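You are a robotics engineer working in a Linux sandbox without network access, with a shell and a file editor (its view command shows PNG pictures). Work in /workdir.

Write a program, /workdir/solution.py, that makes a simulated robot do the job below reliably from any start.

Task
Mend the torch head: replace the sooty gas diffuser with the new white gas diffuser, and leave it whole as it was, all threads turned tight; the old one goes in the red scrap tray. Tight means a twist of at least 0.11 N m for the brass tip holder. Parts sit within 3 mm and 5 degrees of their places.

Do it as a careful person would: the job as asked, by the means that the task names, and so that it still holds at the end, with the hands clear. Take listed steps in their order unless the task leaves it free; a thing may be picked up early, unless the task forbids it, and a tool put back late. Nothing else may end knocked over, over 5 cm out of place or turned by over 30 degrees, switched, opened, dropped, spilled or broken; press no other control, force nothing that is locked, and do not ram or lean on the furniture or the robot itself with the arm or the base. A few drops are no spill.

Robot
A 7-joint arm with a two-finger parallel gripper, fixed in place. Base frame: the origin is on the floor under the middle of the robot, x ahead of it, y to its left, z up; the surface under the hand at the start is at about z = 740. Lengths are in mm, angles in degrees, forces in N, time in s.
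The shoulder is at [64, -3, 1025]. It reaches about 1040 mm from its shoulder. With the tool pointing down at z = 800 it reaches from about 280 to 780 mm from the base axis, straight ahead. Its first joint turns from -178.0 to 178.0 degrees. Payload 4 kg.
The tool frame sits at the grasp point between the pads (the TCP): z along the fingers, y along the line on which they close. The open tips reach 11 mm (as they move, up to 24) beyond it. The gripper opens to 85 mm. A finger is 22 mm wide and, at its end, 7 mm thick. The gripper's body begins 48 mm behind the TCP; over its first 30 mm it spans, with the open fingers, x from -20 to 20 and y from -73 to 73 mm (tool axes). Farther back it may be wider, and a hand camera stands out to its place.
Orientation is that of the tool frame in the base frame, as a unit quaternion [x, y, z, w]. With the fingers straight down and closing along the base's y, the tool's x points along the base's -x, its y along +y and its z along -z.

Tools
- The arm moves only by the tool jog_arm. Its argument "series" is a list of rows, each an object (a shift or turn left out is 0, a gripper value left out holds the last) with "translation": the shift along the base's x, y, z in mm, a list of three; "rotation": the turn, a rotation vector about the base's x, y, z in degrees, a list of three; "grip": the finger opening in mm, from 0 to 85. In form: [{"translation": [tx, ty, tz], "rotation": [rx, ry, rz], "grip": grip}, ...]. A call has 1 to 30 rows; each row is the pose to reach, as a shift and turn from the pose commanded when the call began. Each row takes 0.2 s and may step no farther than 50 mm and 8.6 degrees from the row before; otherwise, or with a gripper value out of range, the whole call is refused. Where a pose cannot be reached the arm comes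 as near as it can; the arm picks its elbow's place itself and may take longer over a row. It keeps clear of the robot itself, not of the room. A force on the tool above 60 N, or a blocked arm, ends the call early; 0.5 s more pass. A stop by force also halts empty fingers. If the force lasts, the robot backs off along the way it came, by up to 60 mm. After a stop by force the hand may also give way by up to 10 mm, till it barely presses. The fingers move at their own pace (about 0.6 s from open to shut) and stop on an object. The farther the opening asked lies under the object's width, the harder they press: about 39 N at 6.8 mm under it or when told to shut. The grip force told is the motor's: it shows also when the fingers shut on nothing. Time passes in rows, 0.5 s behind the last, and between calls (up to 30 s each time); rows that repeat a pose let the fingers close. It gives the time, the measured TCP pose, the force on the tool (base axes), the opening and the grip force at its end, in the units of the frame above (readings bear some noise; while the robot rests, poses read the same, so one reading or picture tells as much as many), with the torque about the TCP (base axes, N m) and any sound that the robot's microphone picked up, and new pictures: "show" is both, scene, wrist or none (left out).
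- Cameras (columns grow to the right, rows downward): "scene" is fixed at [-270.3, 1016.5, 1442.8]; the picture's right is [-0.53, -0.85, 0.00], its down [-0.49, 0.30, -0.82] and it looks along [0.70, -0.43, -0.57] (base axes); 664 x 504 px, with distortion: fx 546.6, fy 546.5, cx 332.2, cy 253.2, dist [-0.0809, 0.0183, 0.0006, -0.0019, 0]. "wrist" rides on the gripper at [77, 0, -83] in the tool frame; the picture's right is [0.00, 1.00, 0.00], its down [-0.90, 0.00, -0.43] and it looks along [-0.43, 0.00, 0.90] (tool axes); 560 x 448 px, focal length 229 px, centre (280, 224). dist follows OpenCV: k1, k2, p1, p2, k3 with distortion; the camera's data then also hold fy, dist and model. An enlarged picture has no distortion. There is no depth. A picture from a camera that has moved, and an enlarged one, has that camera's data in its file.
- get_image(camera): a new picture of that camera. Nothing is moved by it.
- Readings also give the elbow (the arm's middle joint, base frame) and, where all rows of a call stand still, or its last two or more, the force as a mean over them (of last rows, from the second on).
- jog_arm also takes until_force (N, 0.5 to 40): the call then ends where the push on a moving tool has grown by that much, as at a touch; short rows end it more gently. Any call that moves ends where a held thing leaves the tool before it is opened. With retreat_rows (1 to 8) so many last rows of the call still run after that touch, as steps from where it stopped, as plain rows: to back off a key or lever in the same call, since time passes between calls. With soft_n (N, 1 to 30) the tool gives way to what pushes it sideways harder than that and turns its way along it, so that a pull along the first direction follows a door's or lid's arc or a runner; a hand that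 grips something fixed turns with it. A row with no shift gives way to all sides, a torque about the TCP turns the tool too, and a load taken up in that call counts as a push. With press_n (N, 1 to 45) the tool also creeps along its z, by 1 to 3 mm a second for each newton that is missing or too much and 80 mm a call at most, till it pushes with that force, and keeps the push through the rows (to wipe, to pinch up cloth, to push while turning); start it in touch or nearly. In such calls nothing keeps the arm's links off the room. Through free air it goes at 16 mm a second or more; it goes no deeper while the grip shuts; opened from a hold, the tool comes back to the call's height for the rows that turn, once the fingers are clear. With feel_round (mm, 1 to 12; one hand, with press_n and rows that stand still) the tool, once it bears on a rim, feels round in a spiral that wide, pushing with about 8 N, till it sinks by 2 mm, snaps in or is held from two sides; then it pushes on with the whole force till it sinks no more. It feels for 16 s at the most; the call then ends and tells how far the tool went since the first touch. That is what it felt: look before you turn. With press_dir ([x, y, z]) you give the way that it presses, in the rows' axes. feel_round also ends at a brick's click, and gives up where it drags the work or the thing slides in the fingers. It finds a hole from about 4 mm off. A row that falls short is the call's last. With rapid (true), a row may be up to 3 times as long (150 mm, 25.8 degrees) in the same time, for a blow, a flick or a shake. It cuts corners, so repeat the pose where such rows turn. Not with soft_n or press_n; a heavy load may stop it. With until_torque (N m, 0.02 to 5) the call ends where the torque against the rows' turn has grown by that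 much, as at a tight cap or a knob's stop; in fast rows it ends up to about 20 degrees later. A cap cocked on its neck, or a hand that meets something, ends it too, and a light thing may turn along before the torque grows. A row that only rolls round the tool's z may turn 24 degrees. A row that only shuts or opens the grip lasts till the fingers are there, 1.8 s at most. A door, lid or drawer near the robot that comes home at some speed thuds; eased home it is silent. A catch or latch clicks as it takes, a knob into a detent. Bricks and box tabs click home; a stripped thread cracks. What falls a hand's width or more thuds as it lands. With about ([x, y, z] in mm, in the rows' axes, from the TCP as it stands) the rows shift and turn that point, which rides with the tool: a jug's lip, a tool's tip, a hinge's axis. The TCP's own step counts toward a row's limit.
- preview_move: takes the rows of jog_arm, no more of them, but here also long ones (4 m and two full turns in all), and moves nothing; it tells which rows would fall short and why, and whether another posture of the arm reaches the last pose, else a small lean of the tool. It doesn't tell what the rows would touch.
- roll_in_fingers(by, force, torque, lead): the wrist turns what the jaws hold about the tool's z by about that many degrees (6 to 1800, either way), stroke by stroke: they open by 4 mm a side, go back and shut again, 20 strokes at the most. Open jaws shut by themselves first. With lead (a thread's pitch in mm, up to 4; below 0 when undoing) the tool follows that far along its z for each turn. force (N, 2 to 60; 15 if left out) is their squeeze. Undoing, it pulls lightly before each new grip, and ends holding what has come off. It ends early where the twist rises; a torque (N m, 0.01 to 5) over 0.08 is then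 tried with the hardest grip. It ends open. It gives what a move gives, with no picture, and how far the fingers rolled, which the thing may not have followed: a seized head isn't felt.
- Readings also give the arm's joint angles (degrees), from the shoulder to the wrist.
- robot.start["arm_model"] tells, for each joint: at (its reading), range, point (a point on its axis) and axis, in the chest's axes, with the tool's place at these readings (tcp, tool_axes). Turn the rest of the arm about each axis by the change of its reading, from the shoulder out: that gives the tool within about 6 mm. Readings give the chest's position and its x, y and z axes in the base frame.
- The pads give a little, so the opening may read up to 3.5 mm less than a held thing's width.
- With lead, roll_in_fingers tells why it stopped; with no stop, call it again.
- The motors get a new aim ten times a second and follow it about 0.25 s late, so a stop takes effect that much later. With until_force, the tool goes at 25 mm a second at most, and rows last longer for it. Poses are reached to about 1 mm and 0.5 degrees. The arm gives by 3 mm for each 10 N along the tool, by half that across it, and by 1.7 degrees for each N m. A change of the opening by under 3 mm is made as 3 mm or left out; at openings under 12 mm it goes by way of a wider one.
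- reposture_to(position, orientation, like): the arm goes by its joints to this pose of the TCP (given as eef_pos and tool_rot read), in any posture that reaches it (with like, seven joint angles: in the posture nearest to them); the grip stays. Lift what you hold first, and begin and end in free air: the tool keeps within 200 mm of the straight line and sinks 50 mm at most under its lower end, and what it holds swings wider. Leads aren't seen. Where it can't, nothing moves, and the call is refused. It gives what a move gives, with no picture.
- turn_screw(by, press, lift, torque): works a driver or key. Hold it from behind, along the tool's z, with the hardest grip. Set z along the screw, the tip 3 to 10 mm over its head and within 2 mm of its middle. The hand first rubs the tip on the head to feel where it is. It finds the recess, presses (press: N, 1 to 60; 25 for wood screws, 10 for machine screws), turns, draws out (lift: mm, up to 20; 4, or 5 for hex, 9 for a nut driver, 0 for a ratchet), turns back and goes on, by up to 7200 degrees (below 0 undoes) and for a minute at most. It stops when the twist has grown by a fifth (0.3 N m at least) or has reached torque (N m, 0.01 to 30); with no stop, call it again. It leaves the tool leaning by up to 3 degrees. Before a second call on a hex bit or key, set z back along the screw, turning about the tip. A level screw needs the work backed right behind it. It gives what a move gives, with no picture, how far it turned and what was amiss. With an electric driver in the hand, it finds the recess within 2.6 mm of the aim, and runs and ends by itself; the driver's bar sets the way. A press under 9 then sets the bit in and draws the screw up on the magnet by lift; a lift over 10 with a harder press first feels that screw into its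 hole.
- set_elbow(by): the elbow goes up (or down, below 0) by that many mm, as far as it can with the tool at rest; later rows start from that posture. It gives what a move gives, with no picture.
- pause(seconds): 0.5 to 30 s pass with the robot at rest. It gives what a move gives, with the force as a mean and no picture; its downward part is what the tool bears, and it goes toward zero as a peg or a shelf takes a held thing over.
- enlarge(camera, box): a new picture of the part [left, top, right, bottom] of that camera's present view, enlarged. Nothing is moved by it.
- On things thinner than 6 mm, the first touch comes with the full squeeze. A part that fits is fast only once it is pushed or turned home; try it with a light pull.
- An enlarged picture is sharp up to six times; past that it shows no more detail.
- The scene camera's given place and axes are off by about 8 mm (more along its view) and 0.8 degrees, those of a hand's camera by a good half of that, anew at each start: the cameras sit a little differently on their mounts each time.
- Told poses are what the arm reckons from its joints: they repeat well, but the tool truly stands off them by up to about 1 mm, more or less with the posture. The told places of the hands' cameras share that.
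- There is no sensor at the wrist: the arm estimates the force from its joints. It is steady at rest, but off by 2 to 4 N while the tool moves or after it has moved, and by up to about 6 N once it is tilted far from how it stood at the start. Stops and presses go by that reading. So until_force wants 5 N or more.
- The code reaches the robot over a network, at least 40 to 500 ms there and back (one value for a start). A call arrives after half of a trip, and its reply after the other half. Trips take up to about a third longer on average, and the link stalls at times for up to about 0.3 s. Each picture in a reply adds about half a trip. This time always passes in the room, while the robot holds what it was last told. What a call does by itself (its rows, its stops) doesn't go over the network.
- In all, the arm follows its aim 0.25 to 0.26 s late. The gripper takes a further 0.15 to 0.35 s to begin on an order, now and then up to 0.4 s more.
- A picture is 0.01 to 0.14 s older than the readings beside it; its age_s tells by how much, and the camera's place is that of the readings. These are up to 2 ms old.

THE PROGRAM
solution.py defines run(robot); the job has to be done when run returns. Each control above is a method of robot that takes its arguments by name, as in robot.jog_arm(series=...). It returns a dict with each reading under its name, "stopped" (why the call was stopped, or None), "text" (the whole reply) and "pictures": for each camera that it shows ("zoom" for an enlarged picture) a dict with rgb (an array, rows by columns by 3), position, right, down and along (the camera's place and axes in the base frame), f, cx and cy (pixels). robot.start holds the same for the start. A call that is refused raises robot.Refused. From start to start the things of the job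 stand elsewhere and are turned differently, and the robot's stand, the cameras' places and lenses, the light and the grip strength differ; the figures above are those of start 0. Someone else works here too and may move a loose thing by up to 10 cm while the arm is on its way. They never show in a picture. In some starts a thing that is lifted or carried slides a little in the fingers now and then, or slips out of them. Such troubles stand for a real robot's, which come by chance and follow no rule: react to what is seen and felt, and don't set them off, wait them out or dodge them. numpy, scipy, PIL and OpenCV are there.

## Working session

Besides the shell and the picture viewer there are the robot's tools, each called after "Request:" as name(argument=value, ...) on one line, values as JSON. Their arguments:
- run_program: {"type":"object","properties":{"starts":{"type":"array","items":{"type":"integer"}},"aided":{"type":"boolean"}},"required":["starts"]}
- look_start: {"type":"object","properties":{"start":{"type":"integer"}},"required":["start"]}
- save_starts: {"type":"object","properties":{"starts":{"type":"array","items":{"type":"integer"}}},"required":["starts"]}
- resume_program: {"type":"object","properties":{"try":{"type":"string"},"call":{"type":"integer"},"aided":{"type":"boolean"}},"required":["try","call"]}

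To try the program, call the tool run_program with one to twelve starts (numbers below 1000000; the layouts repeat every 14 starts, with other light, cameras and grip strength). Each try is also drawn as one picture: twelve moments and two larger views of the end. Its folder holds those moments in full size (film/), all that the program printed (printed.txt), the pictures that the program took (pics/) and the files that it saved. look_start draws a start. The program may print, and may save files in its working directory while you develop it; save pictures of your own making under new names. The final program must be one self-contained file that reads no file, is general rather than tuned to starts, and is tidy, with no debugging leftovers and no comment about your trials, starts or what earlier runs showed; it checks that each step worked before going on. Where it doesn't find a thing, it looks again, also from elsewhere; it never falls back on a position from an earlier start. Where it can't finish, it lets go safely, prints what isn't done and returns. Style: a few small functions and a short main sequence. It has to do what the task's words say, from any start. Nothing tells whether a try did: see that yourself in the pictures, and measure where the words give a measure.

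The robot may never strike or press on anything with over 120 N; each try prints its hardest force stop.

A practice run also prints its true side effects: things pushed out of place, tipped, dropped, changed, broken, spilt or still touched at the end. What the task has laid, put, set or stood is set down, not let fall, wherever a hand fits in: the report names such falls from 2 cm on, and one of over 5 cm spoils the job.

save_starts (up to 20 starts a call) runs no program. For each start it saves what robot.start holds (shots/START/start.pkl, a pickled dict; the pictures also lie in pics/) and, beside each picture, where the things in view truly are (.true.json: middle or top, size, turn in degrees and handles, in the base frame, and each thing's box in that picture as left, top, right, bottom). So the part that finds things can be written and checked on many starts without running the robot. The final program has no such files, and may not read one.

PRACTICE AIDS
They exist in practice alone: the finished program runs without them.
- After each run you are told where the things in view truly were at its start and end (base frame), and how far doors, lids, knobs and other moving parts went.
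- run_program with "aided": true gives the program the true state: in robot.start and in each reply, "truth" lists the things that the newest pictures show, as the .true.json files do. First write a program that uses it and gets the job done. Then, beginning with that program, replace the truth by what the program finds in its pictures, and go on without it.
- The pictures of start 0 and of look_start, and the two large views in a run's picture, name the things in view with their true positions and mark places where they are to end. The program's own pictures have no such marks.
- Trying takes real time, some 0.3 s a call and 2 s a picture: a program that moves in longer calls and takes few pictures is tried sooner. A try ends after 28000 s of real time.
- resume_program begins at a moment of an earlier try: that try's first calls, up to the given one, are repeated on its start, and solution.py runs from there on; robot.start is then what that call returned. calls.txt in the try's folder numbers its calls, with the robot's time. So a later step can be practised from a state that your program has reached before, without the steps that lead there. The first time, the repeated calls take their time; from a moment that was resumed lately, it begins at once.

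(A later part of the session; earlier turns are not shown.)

```bash
cd /workdir; cat > collect.py <<'EOF'
import numpy as np, cv2, pickle
from scipy.spatial.transform import Rotation as Rot
DOWN=Rot.from_quat([0,1,0,0])
def attitude(yaw,lean=0): return Rot.from_euler('ZY',[yaw,lean],degrees=True)*DOWN
def az(p): return np.degrees(np.arctan2(p[1],p[0]))
def wrap(a): return (a+180)%360-180
LOG=[]
class Lost(Exception): pass
class Hand:
    def __init__(s,robot):
        s.robot=robot; s.note(robot.start); s.aim=s.pos.copy(); s.aimrot=s.rot
    def note(s,r,tag=''):
        s.r=r; s.pos=np.array(r['eef_pos'],float); s.rot=Rot.from_quat(r['tool_rot'])
        ex=[l for l in r['text'].split('\n') if not l.startswith(('clock','eef_pos','tool_rot','contact_force','wrist_torque','gripper_width','gripper_force','elbow','chest','joint','mean force'))]
        print(tag,r['clock'],r['eef_pos'],(s.rot*DOWN.inv()).as_euler('ZYX',degrees=True).round(1).tolist(),'F',r['contact_force'],'w',r['gripper_width'],r['gripper_force'],'J',r['joint angles'][2],r['joint angles'][6],[x[:70] for x in ex] or '')
        return r
    def move(s,pos,yaw=None,lean=0,step=45,hold=1,**k):
        grip=k.pop('grip',None)
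        pos=np.array(pos,float); y0,l0,_=(s.aimrot*DOWN.inv()).as_euler('ZYX',degrees=True)
        dy=0
        if yaw is not None:
            j=s.r['joint angles'][6]-wrap(az(pos)-az(s.pos))
            dy=wrap(j+yaw-y0)-j
        p0=s.aim.copy(); n=max(1,int(np.ceil(max(np.linalg.norm(pos-p0)/step,np.hypot(dy,lean-l0)/7.8))))
        fr=list(np.arange(1,n+1)/n)+[1]*hold
        for i in range(0,len(fr),21):
            rows=[]
            for f in fr[i:i+21]:
                p=p0+(pos-p0)*f; R=attitude(y0+dy*f,l0+(lean-l0)*f)
                rows.append(dict(translation=(p-s.aim).tolist(),rotation=(R*s.aimrot.inv()).as_rotvec(degrees=True).tolist()))
                if grip is not None: rows[-1]['grip']=grip
            r=s.note(s.robot.jog_arm(series=rows,**k),'move')
            if r['stopped']:
                s.aim=s.pos.copy(); s.aimrot=s.rot
                if 'left the tool' in r['stopped']: raise Lost()
                return r
            s.aim=p; s.aimrot=R
        if np.linalg.norm(r['contact_force'])<4: s.aim=s.aim+0.4*(s.pos-s.aim)
        return r
    def grip(s,g): return s.note(s.robot.jog_arm(series=[dict(grip=g)]),'grip')
    def roll(s,**k):
        r=s.note(s.robot.roll_in_fingers(**k),'roll'); s.aim=s.pos.copy(); s.aimrot=s.rot; return r
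    def keep(s,tag,r,key):
        c=dict(r['pictures'][key]); LOG.append(dict(tag=tag,pic=c,pos=s.pos.copy(),quat=s.rot.as_quat(),w=s.r['gripper_width'],truth=r.get('truth'),joints=s.r['joint angles']))
        for t in r.get('truth',[]):
            if 'centre' in t:
                old=TRUTH.get(t['name']); TRUTH[t['name']]=t
                if old and ('tray' in t['name'] or 'block' in t['name']) and old['centre']!=t['centre']: print('   MOVED',old,t)
        return c
    def look(s,tag,cam='wrist'): return s.keep(tag,s.robot.get_image(camera=cam),cam)
    def zoom(s,tag,P,half):
        d=s.rot.inv().apply(np.array(P)-s.pos)-[77,0,-83]
        z=d@[-.43,0,.903]; u=280+228.8*d[1]/z; v=224+228.8*(d@[-.903,0,-.43])/z
        box=[int(u-half*1.25),int(v-half),int(u-half*1.25)+int(2.5*half),int(v-half)+2*half]
        return s.keep(tag,s.robot.enlarge(camera='wrist',box=box),'zoom')
TRUTH={}
NAMES=dict(nozzle='copper gas nozzle',holder='brass tip holder',white='white gas diffuser',sooty='sooty gas diffuser')
GZ=dict(nozzle=12,holder=5,white=17,sooty=17); HALF=dict(nozzle=40,holder=22,white=11,sooty=11); DIA=dict(nozzle=28,holder=18,white=20,sooty=20)
def C(n): return np.array(TRUTH[NAMES[n]]['centre'])
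def inhand(h,n,tag):
    h.zoom('hand_'+n+'_'+tag,h.pos-[0,0,GZ[n]-(3 if n!='nozzle' else 12)],56 if n!='nozzle' else 80)
    t=TRUTH[NAMES[n]]
    print('   INHAND',n,tag,h.rot.inv().apply(np.array(t['centre'])-h.pos).round(1),t['tilt'])
def take(h,n,c,yaw,lift,exact=False):
    for k in range(2):
        h.move([*c[:2],max(h.pos[2],930)]if k==0 else [*c[:2],h.pos[2]],yaw,grip=60)
        h.move(c+[0,0,HALF[n]+45]); h.look('near_'+n); 
        if exact: break
        c2=C(n)
        if np.linalg.norm(c2-c)>3: print('   MOVED',n,c,c2); c=c2; h.move([*h.pos[:2],930]); continue
        break
    h.zoom('stand_'+n,c+[0,0,HALF[n]*.3],48 if n!='nozzle' else 56)
    h.move(c+[0,0,GZ[n]],step=15,grip=DIA[n]+14); h.grip(0)
    inhand(h,n,'grasp')
    h.move(h.pos+[0,0,14],step=4)
    h.move([*h.aim[:2],lift],step=25)
    inhand(h,n,'lifted')
def put(h,n,xy,z,yaw=None,above=25):
    h.move([*xy,h.aim[2]],yaw); inhand(h,n,'over')
    zt=z+HALF[n]+GZ[n]
    if h.aim[2]>zt+above+5: h.move([*xy,zt+above])
    h.move([*xy,zt-12],step=3,hold=0,until_force=6); inhand(h,n,'down')
def release(h,n):
    h.grip(DIA[n]+14); h.move([*h.aim[:2],930]); h.look('after_'+n)
def job(robot):
    h=Hand(robot); h.keep('start',robot.start,'scene'); h.keep('start',robot.start,'wrist')
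    N=C('nozzle'); ty=TRUTH[NAMES['nozzle']]['yaw']; Rt=Rot.from_euler('z',ty,degrees=True)
    g=Rt.inv().apply(N); g[:2]=np.round((g[:2]-[35,25])/50)*50+[35,25]; print('N',N,Rt.apply(g)); N=Rt.apply(g)
    for dy in (-200,200,0):
        p=N+Rt.apply([-40,dy,200]); h.move(p,az(p)+180); h.look('survey')
    h.look('survey','scene')
    top=N+[0,0,40]; y=az(N)+180
    for turn,ht,lean in ((0,100,0),(-60,25,0),(-120,100,0),(-120,25,0),(-90,60,25),(0,25,0),(90,60,25),(120,100,0),(120,25,0),(60,60,-20)):
        R=attitude(y+turn,lean); h.move(top-R.apply([0,0,ht]),y+turn,lean); h.zoom('cal',top-[0,0,15],64 if ht<50 else 44)
    h.move(top+[0,0,50],y+60)
    take(h,'nozzle',N,y,955,True)
    pn=(N+Rt.apply([-60,-190,0]))[:2]; ph=(N+Rt.apply([-90,-90,0]))[:2]
    put(h,'nozzle',pn,740); release(h,'nozzle')
    h.move([*N[:2],930],y,grip=60); h.zoom('torch_holder',N+[0,0,15],48)
    h.move(N+[0,0,21],step=20,grip=30)
    for k in range(6):
        r=h.roll(by=-1800,lead=-1.25,force=20,torque=0.4)
        if r['stopped']: break
    inhand(h,'holder','off')
    h.move([*h.aim[:2],905],step=10); inhand(h,'holder','lifted')
    put(h,'holder',ph,740,y); release(h,'holder')
    take(h,'sooty',N-[0,0,17],y,905,True)
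    h.look('tray','scene'); T=np.array(TRUTH.get('red scrap tray',{'centre':N+Rt.apply([0,-330,0])})['centre'])
    put(h,'sooty',T[:2],744,ty+180); release(h,'sooty')
    h.move([*N[:2],930],y,grip=60); h.move([*N[:2],890]); h.zoom('torch_bare',N-[0,0,15],48); h.move([*N[:2],930])
    h.look('white','scene'); W=C('white'); d=W-N
    take(h,'white',W,az(d)+180 if np.hypot(*d[:2])<130 else ty,905)
    put(h,'white',N[:2],822,y,45); release(h,'white')
    take(h,'holder',C('holder'),y,905)
    put(h,'holder',N[:2],844,y,22)
    for k in range(4):
        r=h.roll(by=1800,lead=1.25,force=20,torque=0.2)
        if r['stopped']: break
    h.move([*h.aim[:2],930]); h.zoom('torch_holder2',N+[0,0,15],48); print('   HOLDER',TRUTH[NAMES['holder']])
    take(h,'nozzle',C('nozzle'),y,955)
    put(h,'nozzle',N[:2],810,y,90)
    h.move(h.aim-[0,0,16],step=1,hold=0,until_force=25); inhand(h,'nozzle','pushed')
    release(h,'nozzle'); h.zoom('torch_done',N+[0,0,15],56); print('   DONE',TRUTH[NAMES['nozzle']])
def run(robot):
    try: job(robot)
    except Lost:
        r=robot.pause(seconds=2); h=Hand(type('R',(),dict(start=r))); h.robot=robot
        print('LOST'); p=h.pos.copy(); h.look('lost','scene'); h.move([*p[:2],1030],grip=85); h.look('lost')
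        for n in NAMES:
            t=TRUTH.get(NAMES[n])
            if t: print('   ',t['name'],t['centre'],t['tilt'],t['yaw'])
            if t and t['tilt']>20 and np.hypot(*t['centre'][:2])<800 and t['centre'][2]>700:
                c=np.array(t['centre']); h.move([*c[:2],960],az(c)+180); h.look('lying_'+n); h.zoom('lying_'+n,c,40)
    finally: pickle.dump(LOG,open('log.pkl','wb'))
EOF
cp collect.py solution.py
```

```text
(no output)
```

Request:
run_program(starts=[0,11], aided=true)

```text
start 0: the program ran to its end; ended at 277 s after 120 calls; force stops 0; side effects: none; picture: runs/010_start0/film.png
truly, at the start (base frame, mm): white gas diffuser middle [317.0, 655.0, 751.0], turned 110.0 degrees; copper gas nozzle middle [431.0, 467.0, 850.0], turned 45.0 degrees; red scrap tray top [665.0, 233.0, 743.0], turned -45.0 degrees
truly, at the end (base frame, mm): white gas diffuser middle [431.0, 467.0, 833.0], turned -53.0 degrees; brass tip holder middle [431.0, 340.0, 762.0], turned -148.0 degrees; copper gas nozzle middle [523.0, 290.0, 780.0], turned 45.0 degrees; sooty gas diffuser middle [665.0, 234.0, 755.0], turned 43.0 degrees; red scrap tray top [665.0, 233.0, 743.0], turned -45.0 degrees; red scrap tray middle [665.0, 233.0, 752.0], turned -45.0 degrees
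.3 
move 236.6 [316.4, 655.1, 929.7] [45.0, 0.0, 0.3] F [1.4, -1.1, -1.3] w 60.4 0.0 J -32.0 155.4 
move 238.6 [317.7, 654.8, 806.9] [44.9, -0.0, 0.1] F [-0.5, -0.6, -0.8] w 60.4 0.1 J -32.0 147.6 
move 240.6 [317.2, 655.2, 767.5] [44.9, -0.0, 0.1] F [0.2, -0.4, 0.4] w 34.4 0.1 J -31.5 146.9 
grip 242.1 [317.1, 655.3, 767.7] [44.9, -0.0, 0.1] F [0.3, -0.4, 0.5] w 19.6 39.0 J -31.5 146.9 
   INHAND white grasp [ 0.3 -0.2 16.7] 0
move 244.0 [317.3, 655.6, 781.8] [44.9, -0.0, 0.1] F [-0.9, -0.2, -1.3] w 19.6 38.9 J -31.6 147.2 
move 245.8 [316.4, 655.6, 905.0] [44.9, -0.0, 0.1] F [0.5, -0.1, -3.2] w 19.6 39.4 J -31.3 152.0 
   INHAND white lifted [ 0.7 -0.2 17. ] 0
move 251.0 [421.5, 482.9, 904.9] [-117.3, 0.1, 0.2] F [1.1, 0.1, -0.6] w 19.2 38.7 J -7.8 5.9 
move 252.5 [432.4, 466.9, 905.0] [-133.1, 0.1, 0.0] F [0.4, -0.5, -2.4] w 19.2 38.3 J -4.3 -6.5 
   INHAND white over [-0.2 -0.4 17. ] 0
move 253.8 [431.7, 466.5, 895.2] [-133.1, -0.0, 0.1] F [1.1, -0.1, 0.3] w 19.2 39.2 J -4.3 -6.6 
move 258.3 [431.2, 466.5, 850.0] [-133.1, -0.0, 0.1] F [0.5, 0.3, 1.5] w 19.2 38.2 J -4.2 -6.9 ['stopped in row 19: the force on the tool changed by as much as was ask']
   INHAND white down [ 0.2 -0.5 17. ] 0
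grip 259.9 [431.2, 466.5, 850.0] [-133.1, -0.0, 0.1] F [0.6, 0.5, 1.0] w 34.0 0.0 J -4.2 -6.9 
move 261.1 [431.1, 466.8, 930.4] [-133.1, 0.1, 0.0] F [-0.7, -0.7, 0.0] w 34.0 0.1 J -4.6 -6.6 
move 262.9 [432.0, 340.3, 930.1] [-132.6, -0.1, -0.3] F [0.1, -0.3, -1.2] w 60.0 0.1 J -5.7 2.6 
move 264.4 [431.8, 341.5, 828.4] [-132.6, -0.2, -0.2] F [0.1, -0.1, -1.1] w 60.0 0.0 J -5.2 1.6 
move 266.8 [431.5, 340.7, 766.7] [-132.6, -0.2, -0.2] F [0.6, 0.6, -0.5] w 32.0 0.0 J -4.6 1.1 
grip 268.3 [431.5, 340.7, 766.8] [-132.6, -0.2, -0.2] F [0.4, 0.6, -0.6] w 17.6 38.7 J -4.6 1.1 
   INHAND holder grasp [-0.1 -0.6  4.8] 0
move 270.3 [431.7, 340.7, 780.8] [-132.6, -0.2, -0.2] F [1.2, -0.4, -2.1] w 17.6 38.9 J -4.8 1.2 
move 271.8 [431.8, 341.3, 886.5] [-132.6, -0.1, -0.3] F [2.2, 1.7, -1.0] w 0.0 30.3 J -6.0 1.8 ['stopped in row 5: the held thing left the tool; the commanded pose is ']
 274.5 [431.8, 341.3, 886.5] [-132.6, -0.2, -0.2] F [2.2, 1.7, -0.8] w 0.0 29.8 J -6.0 1.8 
LOST
move 276.6 [431.2, 341.3, 1030.6] [-132.5, 0.2, -0.2] F [0.1, -0.1, -1.2] w 85.2 0.1 J -6.8 2.6 
    copper gas nozzle [523.0, 290.0, 780.0] 0 45.0
    brass tip holder [431.0, 340.0, 762.0] 0 -148.0
    white gas diffuser [431.0, 467.0, 833.0] 0 -53.0
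    sooty gas diffuser [665.0, 234.0, 755.0] 0 43.0

start 11: the program ran to its end; ended at 434 s after 148 calls; force stops 0; side effects: none; picture: runs/010_start11/film.png
truly, at the start (base frame, mm): white gas diffuser middle [438.0, -31.0, 751.0], turned -105.0 degrees; copper gas nozzle middle [535.0, -75.0, 850.0], turned 0.0 degrees; red scrap tray top [535.0, -405.0, 743.0], turned -90.0 degrees; peg block middle [535.0, 205.0, 753.0], turned 90.0 degrees
truly, at the end (base frame, mm): brass tip holder middle [535.0, -75.0, 866.0], turned 171.0 degrees; copper gas nozzle middle [536.0, -75.0, 850.0], turned 1.0 degrees; sooty gas diffuser middle [535.0, -405.0, 755.0], turned 8.0 degrees; red scrap tray top [535.0, -405.0, 743.0], turned -90.0 degrees; peg block middle [535.0, 205.0, 753.0], turned 90.0 degrees; red scrap tray middle [535.0, -405.0, 752.0], turned -90.0 degrees; leaflet middle [788.0, 239.0, 873.0], turned -102.0 degrees
, 892.8] [172.3, 0.0, 0.1] F [-0.1, -0.5, -0.1] w 17.3 41.0 J 117.2 -34.4 
move 279.7 [534.5, -74.7, 875.7] [172.4, -0.1, 0.0] F [-1.8, 0.5, 1.5] w 17.3 41.2 J 118.2 -35.6 ['stopped in row 8: the force on the tool changed by as much as was aske']
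   INHAND holder down [0.5 0.2 4.7] 0
roll 340.5 [534.9, -74.8, 873.3] [22.1, -0.3, 0.2] F [-0.5, -0.9, 0.0] w 25.8 0.1 J 135.1 -174.4 ['fingers rolled: 870.0', 'strokes: 6']
roll 403.1 [535.6, -74.5, 871.8] [-146.5, -0.2, -0.1] F [-0.7, 0.0, -1.3] w 25.8 0.1 J 95.9 -7.9 ['fingers rolled: 579.0', 'strokes: 6', 'stopped: the twist at the wrist rose to the torque asked for']
move 404.4 [535.2, -74.4, 930.4] [-146.4, -0.0, 0.1] F [0.2, -0.1, -1.0] w 25.8 0.1 J 92.1 -4.8 
   HOLDER {'name': 'brass tip holder', 'centre': [535.0, -75.0, 866.0], 'size': [18.0, 18.0, 44.0], 'yaw': 171.0, 'tilt': 0, 'foot_top_z': [844.0, 888.0]}
move 406.8 [473.6, -265.4, 930.1] [172.1, 0.2, -0.2] F [-0.1, 0.8, -1.0] w 59.8 0.1 J 95.7 -19.7 
move 408.0 [474.3, -264.6, 864.7] [172.2, 0.1, -0.2] F [-0.1, -0.3, 0.9] w 59.8 0.1 J 100.2 -23.0 
move 410.4 [473.9, -264.8, 792.1] [172.2, 0.2, -0.2] F [1.5, 1.0, 0.2] w 42.2 0.0 J 105.8 -26.6 
grip 412.4 [473.8, -264.8, 791.9] [172.2, 0.1, -0.1] F [1.1, 1.3, 0.3] w 27.2 41.4 J 105.9 -26.6 
   INHAND nozzle grasp [ 0.2  0.2 11.9] 0
move 414.4 [474.2, -264.9, 806.1] [172.2, 0.2, -0.1] F [0.2, 1.4, -3.4] w 27.2 40.7 J 104.8 -25.9 
move 416.5 [473.4, -264.6, 954.8] [172.2, 0.2, -0.1] F [-1.9, 2.1, -3.4] w 27.2 41.3 J 94.5 -18.3 
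   INHAND nozzle lifted [ 0.6  0.3 11.8] 0
move 418.6 [534.8, -74.2, 954.9] [172.2, 0.2, -0.2] F [-1.3, 1.1, -0.9] w 27.2 40.8 J 97.9 -40.5 
   INHAND nozzle over [ 0.3  0.8 11.9] 0
move 423.8 [534.8, -75.0, 891.7] [172.2, 0.1, -0.1] F [-0.2, 1.0, 0.1] w 27.2 41.3 J 102.1 -43.9 
move 426.4 [534.4, -74.6, 868.4] [172.2, 0.1, -0.2] F [0.9, 0.3, -3.2] w 27.2 41.2 J 103.8 -45.3 ['stopped in row 10: the force on the tool changed by as much as was ask']
   INHAND nozzle down [ 0.6  0.4 11.4] 0
move 430.6 [535.4, -74.7, 862.0] [172.2, 0.1, 0.2] F [-2.8, 1.2, 15.0] w 27.2 40.7 J 104.6 -45.8 ['heard: snap']
   INHAND nozzle pushed [ 0.6  0.2 12. ] 2
grip 432.6 [535.4, -74.7, 862.1] [172.2, 0.1, 0.2] F [0.3, 0.6, 0.8] w 42.5 0.1 J 104.5 -45.9 
move 433.9 [535.2, -75.5, 931.7] [172.2, -0.2, 0.1] F [0.2, 1.1, -2.3] w 42.5 0.2 J 100.0 -41.3 
   DONE {'name': 'copper gas nozzle', 'centre': [536.0, -75.0, 850.0], 'size': [28.0, 28.0, 80.0], 'yaw': 1.0, 'tilt': 2, 'foot_top_z': [810.0, 891.0]}
```

```bash
cd /workdir; for d in $(ls -d runs/* | tail -2); do echo $d; ls $d; grep -E "INHAND|MOVED|LOST|HOLDER|DONE|roll|heard|left|^N |rror" $d/printed.txt | cut -c1-230; done
```

```text
runs/010_start0
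calls.txt
film
film.png
log.pkl
pics
printed.txt
solution.py
N [431. 467. 850.] [431.33513652 466.69047558 850.        ]
   INHAND nozzle grasp [-0.3 -0.4 12.7] 1
move 46.7 [431.5, 467.0, 876.4] [-132.7, -0.1, -0.0] F [-0.3, 0.8, -1.4] w 27.6 38.5 J 14.8 3.6 ['heard: pop']
   INHAND nozzle lifted [-0.4  0.5 12.4] 0
   INHAND nozzle over [-0.1 -0.6 12.3] 0
   INHAND nozzle down [-0.3 -0.  12.8] 0
roll 137.7 [431.6, 467.2, 873.8] [57.0, 0.1, -0.1] F [0.6, -0.2, -1.5] w 26.4 0.0 J -44.8 163.0 ['fingers rolled: -910.0', 'strokes: 6']
roll 187.4 [432.3, 467.0, 880.7] [56.6, -0.4, 0.0] F [-1.1, 0.0, -2.2] w 17.6 39.1 J -47.0 161.8 ['fingers rolled: -540.0', 'strokes: 4', 'stopped: it has come off its thread and is still held']
   INHAND holder off [ 1.  -0.3  4.7] 0
   INHAND holder lifted [ 0.9 -0.4  5. ] 0
   INHAND holder over [ 0.2 -0.3  5.1] 0
   INHAND holder down [ 0.7 -0.   5.2] 0
   INHAND sooty grasp [ 0.  -0.4 16.8] 0
   INHAND sooty lifted [ 0.3 -0.3 17. ] 0
   INHAND sooty over [-0.1 -0.6 17.2] 0
   INHAND sooty down [ 0.4 -0.6 16.9] 0
   INHAND white grasp [ 0.3 -0.2 16.7] 0
   INHAND white lifted [ 0.7 -0.2 17. ] 0
   INHAND white over [-0.2 -0.4 17. ] 0
   INHAND white down [ 0.2 -0.5 17. ] 0
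   INHAND holder grasp [-0.1 -0.6  4.8] 0
move 271.8 [431.8, 341.3, 886.5] [-132.6, -0.1, -0.3] F [2.2, 1.7, -1.0] w 0.0 30.3 J -6.0 1.8 ['stopped in row 5: the held thing left the tool; the commanded pose is ']
LOST
runs/010_start11
calls.txt
film
film.png
log.pkl
pics
printed.txt
solution.py
N [535. -75. 850.] [535. -75. 850.]
   INHAND nozzle grasp [-0.2  0.5 11.8] 0
move 48.7 [535.5, -74.9, 875.7] [171.9, -0.1, -0.1] F [-0.9, -0.1, -2.1] w 27.2 40.8 J 109.2 -41.5 ['heard: pop']
   INHAND nozzle lifted [-0.4  0.5 11.1] 0
   INHAND nozzle over [ 0.  -0.1 11.6] 0
   INHAND nozzle down [-0.8 -0.1 11.5] 0
roll 139.9 [535.1, -74.9, 873.9] [22.0, 0.1, 0.6] F [-1.5, 1.4, -0.7] w 25.8 0.1 J 83.9 156.0 ['fingers rolled: -930.0', 'strokes: 6']
roll 189.9 [535.1, -75.1, 880.8] [21.6, 0.4, 0.4] F [-0.1, 1.0, -2.3] w 17.3 40.7 J 83.6 155.8 ['fingers rolled: -540.0', 'strokes: 4', 'stopped: it has come off its thread and is still held']
   INHAND holder off [ 0.4 -0.8  4.8] 1
   INHAND holder lifted [0.6 0.4 4.5] 1
   INHAND holder over [-0.3 -0.1  5.1] 1
   INHAND holder down [ 0.7 -0.1  4.9] 1
   INHAND sooty grasp [-0.4  0.2 16.8] 0
   INHAND sooty lifted [-0.2 -0.  16.8] 0
   INHAND sooty over [-0.4 -0.2 16.3] 0
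   INHAND sooty down [-0.3  0.6 16.8] 0
   INHAND white grasp [-0.4 -0.2 17.1] 0
   INHAND white lifted [-0.5 -0.5 17.5] 0
   INHAND white over [ 0.1  0.2 17.4] 0
   INHAND white down [-0.7  0.1 17.4] 0
   INHAND holder grasp [ 0.2 -0.   4.8] 0
   INHAND holder lifted [0.3 0.3 5.2] 0
   INHAND holder over [0.3 0.4 4.3] 0
   INHAND holder down [0.5 0.2 4.7] 0
roll 340.5 [534.9, -74.8, 873.3] [22.1, -0.3, 0.2] F [-0.5, -0.9, 0.0] w 25.8 0.1 J 135.1 -174.4 ['fingers rolled: 870.0', 'strokes: 6']
roll 403.1 [535.6, -74.5, 871.8] [-146.5, -0.2, -0.1] F [-0.7, 0.0, -1.3] w 25.8 0.1 J 95.9 -7.9 ['fingers rolled: 579.0', 'strokes: 6', 'stopped: the twist at the wrist rose to the torque asked for']
   HOLDER {'name': 'brass tip holder', 'centre': [535.0, -75.0, 866.0], 'size': [18.0, 18.0, 44.0], 'yaw': 171.0, 'tilt': 0, 'foot_top_z': [844.0, 888.0]}
   INHAND nozzle grasp [ 0.2  0.2 11.9] 0
   INHAND nozzle lifted [ 0.6  0.3 11.8] 0
   INHAND nozzle over [ 0.3  0.8 11.9] 0
   INHAND nozzle down [ 0.6  0.4 11.4] 0
move 430.6 [535.4, -74.7, 862.0] [172.2, 0.1, 0.2] F [-2.8, 1.2, 15.0] w 27.2 40.7 J 104.6 -45.8 ['heard: snap']
   INHAND nozzle pushed [ 0.6  0.2 12. ] 2
   DONE {'name': 'copper gas nozzle', 'centre': [536.0, -75.0, 850.0], 'size': [28.0, 28.0, 80.0], 'yaw': 1.0, 'tilt': 2, 'foot_top_z': [810.0, 891.0]}
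```

```bash
cd /workdir; python3 - <<'EOF'
s=open('collect.py').read()
s=s.replace("LOG=[]","""LOG=[]
import builtins
_F=[]
def print(*a):
    t=' '.join(str(x) for x in a); _F.append(t)
    if 'MOVED' in t or 'left the' in t: builtins.print(t[:150])
""")
s=s.replace("finally: pickle.dump(LOG,open('log.pkl','wb'))","finally: pickle.dump(LOG,open('log.pkl','wb')); open('log.txt','w').write('\\n'.join(_F))")
open('collect.py','w').write(s)
EOF
cp collect.py solution.py; cp runs/010_start0/printed.txt runs/010_start0/log.txt; cp runs/010_start11/printed.txt runs/010_start11/log.txt
```

```text
(no output)
```

Request:
run_program(starts=[1,2,3,4,5,6,7,8,9,10,12,13], aided=true)

```text
start 1: the program ran to its end; ended at 411 s after 145 calls; force stops 0; side effects: none; picture: runs/011_start1/film.png
truly, at the start (base frame, mm): white gas diffuser middle [366.0, 445.0, 751.0], turned -120.0 degrees; copper gas nozzle middle [431.0, 467.0, 850.0], turned 45.0 degrees; red scrap tray top [665.0, 233.0, 743.0], turned -45.0 degrees; red scrap tray middle [665.0, 233.0, 752.0], turned -45.0 degrees
truly, at the end (base frame, mm): brass tip holder middle [431.0, 467.0, 866.0], turned -152.0 degrees; copper gas nozzle middle [432.0, 467.0, 850.0], turned 40.0 degrees; sooty gas diffuser middle [665.0, 234.0, 755.0], turned 42.0 degrees; red scrap tray top [665.0, 233.0, 743.0], turned -45.0 degrees; peg block middle [233.0, 665.0, 753.0], turned 135.0 degrees; red scrap tray middle [665.0, 233.0, 752.0], turned -45.0 degrees

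start 2: the program ran to its end; ended at 464 s after 148 calls; force stops 0; side effects: none; picture: runs/011_start2/film.png
truly, at the start (base frame, mm): white gas diffuser middle [628.0, 78.0, 751.0], turned 138.0 degrees; copper gas nozzle middle [535.0, -125.0, 850.0], turned 0.0 degrees; red scrap tray top [535.0, -455.0, 743.0], turned -90.0 degrees; peg block middle [535.0, 155.0, 753.0], turned 90.0 degrees
truly, at the end (base frame, mm): brass tip holder middle [535.0, -125.0, 866.0], turned 167.0 degrees; copper gas nozzle middle [535.0, -125.0, 850.0], turned 1.0 degrees; sooty gas diffuser middle [535.0, -455.0, 755.0], turned 13.0 degrees; red scrap tray top [535.0, -455.0, 743.0], turned -90.0 degrees; peg block middle [535.0, 155.0, 753.0], turned 90.0 degrees; red scrap tray middle [535.0, -455.0, 752.0], turned -90.0 degrees

start 3: the program ran to its end; ended at 416 s after 148 calls; force stops 0; side effects: none; picture: runs/011_start3/film.png
truly, at the start (base frame, mm): white gas diffuser middle [504.0, 40.0, 751.0], turned -44.0 degrees; copper gas nozzle middle [585.0, 25.0, 850.0], turned 0.0 degrees; red scrap tray top [585.0, -305.0, 743.0], turned -90.0 degrees
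truly, at the end (base frame, mm): brass tip holder middle [585.0, 25.0, 866.0], turned 165.0 degrees; copper gas nozzle middle [586.0, 25.0, 850.0], turned -5.0 degrees; sooty gas diffuser middle [586.0, -305.0, 755.0], turned -21.0 degrees; red scrap tray top [585.0, -305.0, 743.0], turned -90.0 degrees; peg block middle [585.0, 305.0, 753.0], turned 90.0 degrees; red scrap tray middle [585.0, -305.0, 752.0], turned -90.0 degrees

start 4: the program ran to its end; ended at 421 s after 146 calls; force stops 0; side effects: none; picture: runs/011_start4/film.png
truly, at the start (base frame, mm): white gas diffuser middle [407.0, 469.0, 751.0], turned 160.0 degrees; copper gas nozzle middle [502.0, 396.0, 850.0], turned 45.0 degrees; red scrap tray top [735.0, 162.0, 743.0], turned -45.0 degrees
truly, at the end (base frame, mm): brass tip holder middle [502.0, 396.0, 866.0], turned -141.0 degrees; copper gas nozzle middle [503.0, 397.0, 850.0], turned 47.0 degrees; sooty gas diffuser middle [735.0, 162.0, 755.0], turned 52.0 degrees; red scrap tray top [735.0, 162.0, 743.0], turned -45.0 degrees; peg block middle [304.0, 594.0, 753.0], turned 135.0 degrees; red scrap tray middle [735.0, 162.0, 752.0], turned -45.0 degrees; leaflet middle [518.0, 828.0, 873.0], turned -55.0 degrees

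start 5: the program ran to its end; ended at 264 s after 100 calls; force stops 0; side effects: none; picture: runs/011_start5/film.png
truly, at the start (base frame, mm): white gas diffuser middle [165.0, 713.0, 751.0], turned -148.0 degrees; copper gas nozzle middle [467.0, 502.0, 850.0], turned 45.0 degrees; red scrap tray top [700.0, 269.0, 743.0], turned -45.0 degrees
truly, at the end (base frame, mm): white gas diffuser middle [163.0, 717.0, 751.0], turned -143.0 degrees; brass tip holder middle [466.0, 376.0, 762.0], turned 43.0 degrees; copper gas nozzle middle [560.0, 325.0, 780.0], turned 42.0 degrees; peg block middle [269.0, 700.0, 753.0], turned 135.0 degrees; leaflet middle [497.0, 946.0, 873.0], turned -49.0 degrees
move 258.8 [178.7, 704.5, 785.5] [29.5, -0.2, 0.3] F [-2.8, -1.2, 4.8] w 0.0 38.8 J -18.5 124.7 ['stopped in row 5: the held thing left the tool; the

start 6: the program ran to its end; ended at 211 s after 65 calls; force stops 0; side effects: none; picture: runs/011_start6/film.png
truly, at the start (base frame, mm): white gas diffuser middle [369.0, 636.0, 751.0], turned 10.0 degrees; copper gas nozzle middle [431.0, 467.0, 850.0], turned 45.0 degrees; red scrap tray top [665.0, 233.0, 743.0], turned -45.0 degrees; red scrap tray middle [665.0, 233.0, 752.0], turned -45.0 degrees
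truly, at the end (base frame, mm): white gas diffuser middle [369.0, 636.0, 751.0], turned 10.0 degrees; brass tip holder middle [413.0, 302.0, 749.0], turned -27.0 degrees; copper gas nozzle middle [523.0, 289.0, 780.0], turned 45.0 degrees; sooty gas diffuser middle [431.0, 467.0, 833.0], turned 45.0 degrees; red scrap tray top [665.0, 233.0, 743.0], turned -45.0 degrees; red scrap tray middle [665.0, 233.0, 752.0], turned -45.0 degrees
move 204.7 [431.5, 338.9, 801.5] [-132.6, -0.0, 0.1] F [-2.3, 1.5, 0.5] w 0.0 31.4 J -6.1 0.2 ['heard: thud', 'stopped in row 3: the held thing left t

start 7: the program ran to its end; ended at 459 s after 147 calls; force stops 0; side effects: none; picture: runs/011_start7/film.png
truly, at the start (base frame, mm): white gas diffuser middle [234.0, 764.0, 751.0], turned -108.0 degrees; copper gas nozzle middle [396.0, 502.0, 850.0], turned 45.0 degrees; red scrap tray top [629.0, 269.0, 743.0], turned -45.0 degrees; red scrap tray middle [629.0, 269.0, 752.0], turned -45.0 degrees
truly, at the end (base frame, mm): white gas diffuser middle [234.0, 764.0, 751.0], turned -108.0 degrees; brass tip holder middle [396.0, 502.0, 866.0], turned 37.0 degrees; copper gas nozzle middle [397.0, 503.0, 850.0], turned 44.0 degrees; sooty gas diffuser middle [629.0, 269.0, 755.0], turned 30.0 degrees; red scrap tray top [629.0, 269.0, 743.0], turned -45.0 degrees; peg block middle [198.0, 700.0, 753.0], turned 135.0 degrees; red scrap tray middle [629.0, 269.0, 752.0], turned -45.0 degrees; leaflet middle [421.0, 907.0, 873.0], turned -26.0 degrees

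start 8: the program ran to its end; ended at 426 s after 148 calls; force stops 0; side effects: none; picture: runs/011_start8/film.png
truly, at the start (base frame, mm): white gas diffuser middle [667.0, 99.0, 751.0], turned 90.0 degrees; copper gas nozzle middle [585.0, -125.0, 850.0], turned 0.0 degrees; red scrap tray top [585.0, -455.0, 743.0], turned -90.0 degrees; peg block middle [585.0, 155.0, 753.0], turned 90.0 degrees
truly, at the end (base frame, mm): brass tip holder middle [585.0, -125.0, 866.0], turned 169.0 degrees; copper gas nozzle middle [585.0, -125.0, 850.0], turned 1.0 degrees; sooty gas diffuser middle [585.0, -456.0, 755.0], turned 13.0 degrees; red scrap tray top [585.0, -455.0, 743.0], turned -90.0 degrees; peg block middle [585.0, 155.0, 753.0], turned 90.0 degrees; red scrap tray middle [585.0, -455.0, 752.0], turned -90.0 degrees

start 9: the program ran to its end; ended at 423 s after 147 calls; force stops 0; side effects: none; picture: runs/011_start9/film.png
truly, at the start (base frame, mm): white gas diffuser middle [149.0, 672.0, 751.0], turned -113.0 degrees; copper gas nozzle middle [431.0, 467.0, 850.0], turned 45.0 degrees; red scrap tray top [665.0, 233.0, 743.0], turned -45.0 degrees
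truly, at the end (base frame, mm): brass tip holder middle [431.0, 467.0, 866.0], turned -152.0 degrees; copper gas nozzle middle [432.0, 468.0, 851.0], turned 45.0 degrees; sooty gas diffuser middle [665.0, 233.0, 755.0], turned 43.0 degrees; red scrap tray top [665.0, 233.0, 743.0], turned -45.0 degrees; peg block middle [233.0, 665.0, 753.0], turned 135.0 degrees; red scrap tray middle [665.0, 233.0, 752.0], turned -45.0 degrees; leaflet middle [429.0, 905.0, 873.0], turned -44.0 degrees

start 10: the program ran to its end; ended at 444 s after 147 calls; force stops 0; side effects: none; picture: runs/011_start10/film.png
truly, at the start (base frame, mm): white gas diffuser middle [617.0, 343.0, 751.0], turned 101.0 degrees; copper gas nozzle middle [585.0, -75.0, 850.0], turned 0.0 degrees; red scrap tray top [585.0, -405.0, 743.0], turned -90.0 degrees; red scrap tray middle [585.0, -405.0, 752.0], turned -90.0 degrees
truly, at the end (base frame, mm): brass tip holder middle [585.0, -75.0, 866.0], turned 172.0 degrees; copper gas nozzle middle [586.0, -75.0, 850.0], turned 2.0 degrees; sooty gas diffuser middle [586.0, -405.0, 755.0], turned 8.0 degrees; red scrap tray top [585.0, -405.0, 743.0], turned -90.0 degrees; peg block middle [585.0, 205.0, 753.0], turned 90.0 degrees; red scrap tray middle [585.0, -405.0, 752.0], turned -90.0 degrees

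start 12: the program ran to its end; ended at 410 s after 146 calls; force stops 0; side effects: none; picture: runs/011_start12/film.png
truly, at the start (base frame, mm): white gas diffuser middle [503.0, 129.0, 751.0], turned 41.0 degrees; copper gas nozzle middle [535.0, 25.0, 850.0], turned 0.0 degrees; red scrap tray top [535.0, -305.0, 743.0], turned -90.0 degrees; peg block middle [535.0, 305.0, 753.0], turned 90.0 degrees
truly, at the end (base frame, mm): brass tip holder middle [535.0, 25.0, 866.0], turned 155.0 degrees; copper gas nozzle middle [536.0, 25.0, 850.0], turned -1.0 degrees; sooty gas diffuser middle [535.0, -305.0, 755.0], turned -14.0 degrees; red scrap tray top [535.0, -305.0, 743.0], turned -90.0 degrees; peg block middle [535.0, 305.0, 753.0], turned 90.0 degrees; red scrap tray middle [535.0, -305.0, 752.0], turned -90.0 degrees

start 13: the program ran to its end; ended at 466 s after 145 calls; force stops 0; side effects: none; picture: runs/011_start13/film.png
truly, at the start (base frame, mm): white gas diffuser middle [342.0, 488.0, 751.0], turned 40.0 degrees; copper gas nozzle middle [431.0, 467.0, 850.0], turned 45.0 degrees; red scrap tray top [665.0, 233.0, 743.0], turned -45.0 degrees
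truly, at the end (base frame, mm): brass tip holder middle [431.0, 467.0, 866.0], turned 21.0 degrees; copper gas nozzle middle [432.0, 467.0, 850.0], turned 45.0 degrees; sooty gas diffuser middle [665.0, 233.0, 755.0], turned 42.0 degrees; red scrap tray top [665.0, 233.0, 743.0], turned -45.0 degrees; peg block middle [233.0, 665.0, 753.0], turned 135.0 degrees; red scrap tray middle [665.0, 233.0, 752.0], turned -45.0 degrees; leaflet middle [433.0, 871.0, 873.0], turned -48.0 degrees
```

```bash
cd /workdir; tail -22 runs/011_start5/log.txt | cut -c1-190; echo; grep -A12 "INHAND sooty down" runs/011_start7/log.txt | tail -3 | cut -c1-150;  grep -B7 -A3 "INHAND white grasp" runs/011_start7/log.txt | cut -c1-190; tail -12 runs/011_start6/log.txt | cut -c1-170; for d in runs/011*; do echo $d $(grep -E "roll" $d/log.txt | grep -oE "rolled: [-0-9.]+|stopped: .{12}") $(grep DONE $d/log.txt | grep -o "tilt.*");  done
```

```text
move 233.4 [700.2, 269.3, 797.1] [-135.1, -0.0, 0.1] F [0.5, 0.7, 3.2] w 19.6 50.8 J -0.7 21.9 
move 236.4 [700.3, 269.0, 771.4] [-135.1, -0.0, 0.1] F [-1.5, -0.7, 3.5] w 19.6 50.4 J -0.7 21.9 ['stopped in row 12: the force on the tool changed by as much as was ask']
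   INHAND sooty down [-0.2 -0.2 16.4] 0
grip 237.8 [700.3, 269.0, 771.4] [-135.1, -0.0, 0.1] F [-1.5, -0.7, 3.2] w 34.4 0.0 J -0.7 21.9 
move 239.6 [700.3, 269.0, 930.5] [-135.1, -0.0, 0.1] F [0.0, -1.6, 1.2] w 34.4 0.1 J -0.7 22.1 
move 242.5 [466.7, 501.5, 930.3] [-133.0, -0.2, 0.1] F [-1.8, 0.2, 1.0] w 60.5 0.1 J -1.6 -4.5 
move 243.6 [466.0, 502.1, 889.4] [-133.0, -0.2, 0.1] F [0.5, 0.9, 1.9] w 60.5 0.1 J -1.7 -4.7 
move 245.6 [466.7, 502.3, 929.3] [-133.0, -0.2, 0.1] F [0.6, 2.3, 0.6] w 60.5 0.0 J -1.7 -4.6 
move 250.8 [190.8, 692.9, 928.8] [29.5, -0.4, 0.1] F [-1.1, 0.1, 0.3] w 59.9 0.1 J -23.3 130.1 
move 251.6 [190.7, 692.7, 928.6] [29.7, -0.3, 0.1] F [-1.0, -0.1, 0.3] w 60.5 0.1 J -23.3 130.0 ['out of reach, approached as far as the arm can: row 1 (row 1: joint 4 ']
move 254.1 [180.7, 701.0, 807.4] [29.7, -0.3, 0.1] F [-2.1, 0.4, 2.2] w 60.5 0.0 J -18.5 124.7 
move 255.8 [170.9, 713.4, 781.3] [29.5, -0.7, 1.6] F [-4.4, 4.5, 14.7] w 35.3 4.1 J -18.6 124.2 
grip 257.1 [174.1, 709.8, 785.2] [29.5, -0.7, 1.1] F [-2.7, -1.9, 20.6] w 0.0 40.8 J -18.6 124.3 
   INHAND white grasp [ 4.9  7.8 34.3] 0
move 258.8 [178.7, 704.5, 785.5] [29.5, -0.2, 0.3] F [-2.8, -1.2, 4.8] w 0.0 38.8 J -18.5 124.7 ['stopped in row 5: the held thing left the tool; the commanded pose is ']
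 261.4 [178.8, 704.5, 785.6] [29.5, -0.2, 0.3] F [-2.5, -1.0, 2.9] w 0.0 38.9 J -18.5 124.7 
LOST
move 263.8 [178.6, 702.5, 907.3] [29.5, -0.1, 0.6] F [-0.4, -1.8, 0.6] w 85.1 0.0 J -17.7 129.0 ['out of reach, approached as far as the arm can: row 4 (row 4: joint 4 ']
    copper gas nozzle [560.0, 325.0, 780.0] 0 42.0
    brass tip holder [466.0, 376.0, 762.0] 0 43.0
    white gas diffuser [163.0, 717.0, 751.0] 0 -143.0
    sooty gas diffuser [700.0, 269.0, 755.0] 0 43.0

grip 264.6 [266.9, 705.4, 805.4] [-15.3, -0.1, 0.9] F [-0.5, 0.0, 0.8] w 0.0 28.5 J -19.1 90.8 
   INHAND white grasp [47.3 47.  55.1] 0
move 268.8 [286.8, 670.6, 842.2] [-15.3, -0.1, 1.2] F [-0.4, 1.5, 0.9] w 0.0 28.4 J -20.1 88.2 
move 251.9 [395.9, 501.9, 890.1] [-128.6, -0.0, 0.1] F [0.7, 0.6, 1.3] w 60.1 0.0 J -7.5 -8.4 
move 253.4 [396.1, 501.9, 930.5] [-128.6, 0.1, 0.2] F [0.9, 1.4, 0.8] w 60.1 0.1 J -7.7 -8.1 
move 257.9 [293.4, 665.8, 929.7] [-19.1, 0.1, 0.6] F [-0.5, 0.2, 2.7] w 60.1 0.0 J -21.2 89.8 ['out of reach, approached as far as the arm can: row 15 (row 15: joint ']
move 258.9 [289.2, 669.1, 929.8] [-15.3, 0.1, 0.8] F [-0.2, 0.4, -0.5] w 60.1 0.1 J -21.1 93.3 ['out of reach, approached as far as the arm can: row 1 (row 1: joint 4 ']
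move 260.9 [266.4, 705.5, 805.4] [-15.3, 0.1, 1.0] F [0.2, 0.9, 2.0] w 60.1 0.1 J -19.3 90.9 
move 263.1 [266.9, 705.4, 805.6] [-15.3, -0.1, 1.1] F [-0.5, 0.1, 0.9] w 34.1 0.1 J -19.1 90.8 ['out of reach, approached as far as the arm can: row 1 (row 1: joint 4 ']
grip 264.6 [266.9, 705.4, 805.4] [-15.3, -0.1, 0.9] F [-0.5, 0.0, 0.8] w 0.0 28.5 J -19.1 90.8 
   INHAND white grasp [47.3 47.  55.1] 0
move 268.8 [286.8, 670.6, 842.2] [-15.3, -0.1, 1.2] F [-0.4, 1.5, 0.9] w 0.0 28.4 J -20.1 88.2 
move 270.5 [286.1, 670.6, 918.4] [-15.3, -0.1, 1.2] F [1.2, 0.5, 0.8] w 0.0 28.4 J -19.6 91.0 
   INHAND white lifted [ 75.1  72.9 168.8] 0
move 201.8 [431.0, 359.3, 905.1] [-101.9, 0.1, -0.1] F [-3.1, 0.6, -1.8] w 17.7 42.8 J -14.7 26.3 
move 203.4 [431.5, 338.9, 905.5] [-132.6, -0.0, 0.1] F [-1.9, 0.7, 0.8] w 17.7 42.9 J -7.0 1.3 
   INHAND holder over [0.4 0.3 5.5] 1
move 204.7 [431.5, 338.9, 801.5] [-132.6, -0.0, 0.1] F [-2.3, 1.5, 0.5] w 0.0 31.4 J -6.1 0.2 ['heard: thud', 'stopped in row 3: the held thing left the tool; the command
 207.2 [431.4, 338.9, 801.4] [-132.6, -0.0, 0.1] F [-2.4, 1.6, 0.5] w 0.0 31.9 J -6.1 0.2 
LOST
move 209.4 [431.5, 339.8, 1030.1] [-132.6, -0.0, 0.1] F [-2.4, 0.7, -1.8] w 84.7 0.1 J -8.1 2.0 
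    copper gas nozzle [523.0, 289.0, 780.0] 0 45.0
    brass tip holder [413.0, 302.0, 749.0] 90 -27.0
move 210.7 [413.1, 301.5, 960.4] [-143.6, 0.1, 0.0] F [-1.5, 0.3, 1.6] w 84.7 0.0 J -5.8 -6.6 
    white gas diffuser [369.0, 636.0, 751.0] 0 10.0
    sooty gas diffuser [431.0, 467.0, 833.0] 0 45.0
runs/011_start1 rolled: -910.0 rolled: -540.0 stopped: it has come rolled: 900.0 rolled: 540.0 stopped: the twist at tilt': 1, 'foot_top_z': [810.0, 891.0]}
runs/011_start10 rolled: -920.0 rolled: -540.0 stopped: it has come rolled: 920.0 rolled: 502.0 stopped: the twist at tilt': 2, 'foot_top_z': [810.0, 891.0]}
runs/011_start12 rolled: -930.0 rolled: -540.0 stopped: it has come rolled: 930.0 rolled: 502.0 stopped: the twist at tilt': 2, 'foot_top_z': [810.0, 891.0]}
runs/011_start13 rolled: -910.0 rolled: -720.0 stopped: it has come rolled: 900.0 rolled: 541.0 stopped: the twist at tilt': 1, 'foot_top_z': [810.0, 891.0]}
runs/011_start2 rolled: -930.0 rolled: -530.0 stopped: it has come rolled: 930.0 rolled: 502.0 stopped: the twist at tilt': 0, 'foot_top_z': [810.0, 890.0]}
runs/011_start3 rolled: -920.0 rolled: -540.0 stopped: it has come rolled: 920.0 rolled: 502.0 stopped: the twist at tilt': 2, 'foot_top_z': [810.0, 891.0]}
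runs/011_start4 rolled: -910.0 rolled: -540.0 stopped: it has come rolled: 900.0 rolled: 553.0 stopped: the twist at tilt': 2, 'foot_top_z': [810.0, 891.0]}
runs/011_start5 rolled: -870.0 rolled: -740.0 stopped: it has come
runs/011_start6 rolled: -910.0 rolled: -720.0 stopped: it has come
runs/011_start7 rolled: -910.0 rolled: -720.0 stopped: it has come rolled: 890.0 rolled: 553.0 stopped: the twist at tilt': 1, 'foot_top_z': [810.0, 891.0]}
runs/011_start8 rolled: -920.0 rolled: -530.0 stopped: it has come rolled: 920.0 rolled: 502.0 stopped: the twist at tilt': 0, 'foot_top_z': [810.0, 890.0]}
runs/011_start9 rolled: -910.0 rolled: -540.0 stopped: it has come rolled: 900.0 rolled: 541.0 stopped: the twist at tilt': 2, 'foot_top_z': [810.0, 891.0]}
```

```bash
cd /workdir; python3 - <<'EOF'
import glob,re,numpy as np
for d in sorted(glob.glob('runs/01[01]_*')):
    out=[]
    for l in open(d+'/log.txt'):
        m=re.match(r'\s+INHAND (\w+) (\w+) \[(.*)\] (\d+)',l)
        if m:
            v=np.array(m[3].split(),float); z={'nozzle':12,'holder':5}.get(m[1],17)
            if np.abs(v-[0,0,z]).max()>1.6 or int(m[4])>1: out.append((m[1],m[2],v.tolist(),m[4]))
    print(d,out)
EOF
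for d in runs/011_start{1,4,9}; do grep -B5 -A1 "nozzle pushed" $d/log.txt | cut -c1-160; done
```

```text
runs/010_start0 []
runs/010_start11 [('nozzle', 'pushed', [0.6, 0.2, 12.0], '2')]
runs/011_start1 [('holder', 'off', [-0.4, 0.3, 6.9], '0'), ('holder', 'lifted', [-0.4, 0.0, 7.5], '1'), ('holder', 'over', [-0.3, 0.4, 6.9], '1'), ('holder', 'down', [-1.0, 0.6, 7.7], '1'), ('white', 'grasp', [2.7, -0.1, 16.2], '2'), ('white', 'lifted', [1.8, -0.3, 16.7], '1'), ('white', 'over', [2.4, 0.4, 15.6], '1'), ('white', 'down', [1.9, -0.1, 16.5], '1')]
runs/011_start10 [('nozzle', 'pushed', [0.4, -0.6, 12.2], '2')]
runs/011_start12 [('nozzle', 'pushed', [0.3, 0.0, 11.8], '2')]
runs/011_start13 [('holder', 'off', [0.8, 0.7, 6.7], '1'), ('holder', 'lifted', [0.7, 0.3, 7.1], '1'), ('holder', 'down', [0.8, 0.1, 6.9], '1')]
runs/011_start2 [('white', 'over', [0.7, -0.1, 11.8], '0'), ('white', 'down', [-0.4, -0.3, 12.4], '0')]
runs/011_start3 [('nozzle', 'pushed', [-0.1, 0.2, 12.2], '2')]
runs/011_start4 [('nozzle', 'pushed', [0.1, -0.3, 12.4], '2')]
runs/011_start5 [('nozzle', 'grasp', [-0.0, -0.4, 11.8], '2'), ('nozzle', 'lifted', [-0.6, -0.3, 11.2], '3'), ('nozzle', 'over', [-0.7, -0.6, 11.8], '3'), ('nozzle', 'down', [0.0, 0.0, 11.0], '3'), ('white', 'grasp', [4.9, 7.8, 34.3], '0')]
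runs/011_start6 [('holder', 'off', [0.1, -0.4, 6.4], '2')]
runs/011_start7 [('holder', 'over', [-0.0, -0.3, 8.1], '1'), ('holder', 'down', [-0.3, 0.1, 9.3], '1'), ('white', 'grasp', [47.3, 47.0, 55.1], '0'), ('white', 'lifted', [75.1, 72.9, 168.8], '0'), ('white', 'over', [-207.5, -249.3, 164.4], '0'), ('white', 'down', [-202.5, -243.9, 121.9], '0'), ('holder', 'lifted', [0.2, 0.5, 13.0], '1'), ('holder', 'over', [0.1, -0.3, 12.6], '1'), ('holder', 'down', [0.2, -0.2, 12.7], '0')]
runs/011_start8 [('holder', 'off', [-0.1, 0.1, 7.8], '0'), ('holder', 'lifted', [0.1, -0.6, 7.7], '1'), ('holder', 'over', [0.4, 0.9, 7.2], '0'), ('holder', 'down', [0.5, 0.8, 7.4], '0')]
runs/011_start9 [('holder', 'off', [-0.8, 0.0, 10.6], '0'), ('holder', 'lifted', [-1.0, -0.6, 10.5], '1'), ('holder', 'over', [-0.8, 0.5, 10.0], '1'), ('holder', 'down', [-0.7, 0.6, 10.2], '1'), ('nozzle', 'pushed', [0.5, -0.1, 12.1], '3')]
   INHAND nozzle over [ 0.   0.6 12. ] 0
move 400.6 [431.5, 466.4, 893.3] [-132.5, -0.1, 0.2] F [-1.8, -0.6, 0.9] w 27.2 36.7 J -10.7 -9.3 
move 403.6 [431.2, 466.4, 867.3] [-132.5, 0.1, 0.2] F [-1.2, 1.3, 0.5] w 27.2 36.5 J -10.4 -9.6 ['stopped in row 12: the force on the tool changed by as much as
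   INHAND nozzle down [ 0.3 -0.6 11.3] 0
move 407.5 [431.8, 467.0, 861.6] [-132.5, 0.3, 0.1] F [-5.6, -4.6, 14.5] w 27.2 36.8 J -10.4 -9.6 ['heard: snap']
   INHAND nozzle pushed [ 0.1  0.1 11.6] 1
grip 409.3 [431.7, 467.0, 861.6] [-132.5, 0.3, 0.1] F [-2.0, 0.3, -0.8] w 42.3 0.0 J -10.4 -9.6 
   INHAND nozzle over [-0.1  0.3 12.5] 0
move 410.6 [502.7, 395.8, 891.8] [-142.1, 0.1, 0.0] F [0.3, -2.4, -0.3] w 27.3 43.6 J -8.6 -8.1 
move 413.4 [502.3, 395.9, 867.9] [-142.1, 0.1, 0.0] F [0.8, -1.3, -1.5] w 27.3 43.7 J -8.5 -8.3 ['stopped in row 11: the force on the tool changed by as much as
   INHAND nozzle down [-0.2 -0.3 11.9] 0
move 417.4 [503.0, 396.6, 862.4] [-142.1, 0.5, 0.0] F [-4.5, -5.4, 14.1] w 27.3 43.8 J -8.4 -8.4 ['heard: snap']
   INHAND nozzle pushed [ 0.1 -0.3 12.4] 2
grip 419.2 [503.0, 396.6, 862.5] [-142.1, 0.5, 0.0] F [-1.6, -2.9, 0.1] w 42.5 0.0 J -8.4 -8.4 
   INHAND nozzle over [ 0.5  0.4 11.2] 0
move 412.5 [430.9, 466.8, 891.7] [-132.9, 0.0, -0.4] F [1.5, 0.2, -1.2] w 27.7 36.9 J -10.8 -9.4 
move 415.1 [430.9, 466.5, 868.7] [-132.9, 0.0, -0.4] F [1.8, 1.5, -3.5] w 27.7 36.4 J -10.6 -9.5 ['stopped in row 10: the force on the tool changed by as much a
   INHAND nozzle down [ 0.4 -0.2 11.7] 0
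move 419.2 [431.6, 467.5, 862.1] [-132.8, 0.5, 0.3] F [-0.5, -0.3, 10.2] w 27.7 36.4 J -10.2 -10.1 ['heard: snap']
   INHAND nozzle pushed [ 0.5 -0.1 12.1] 3
grip 421.3 [431.6, 467.5, 862.1] [-132.8, 0.6, 0.3] F [1.0, 2.1, -0.7] w 41.6 0.0 J -10.2 -10.1 
```

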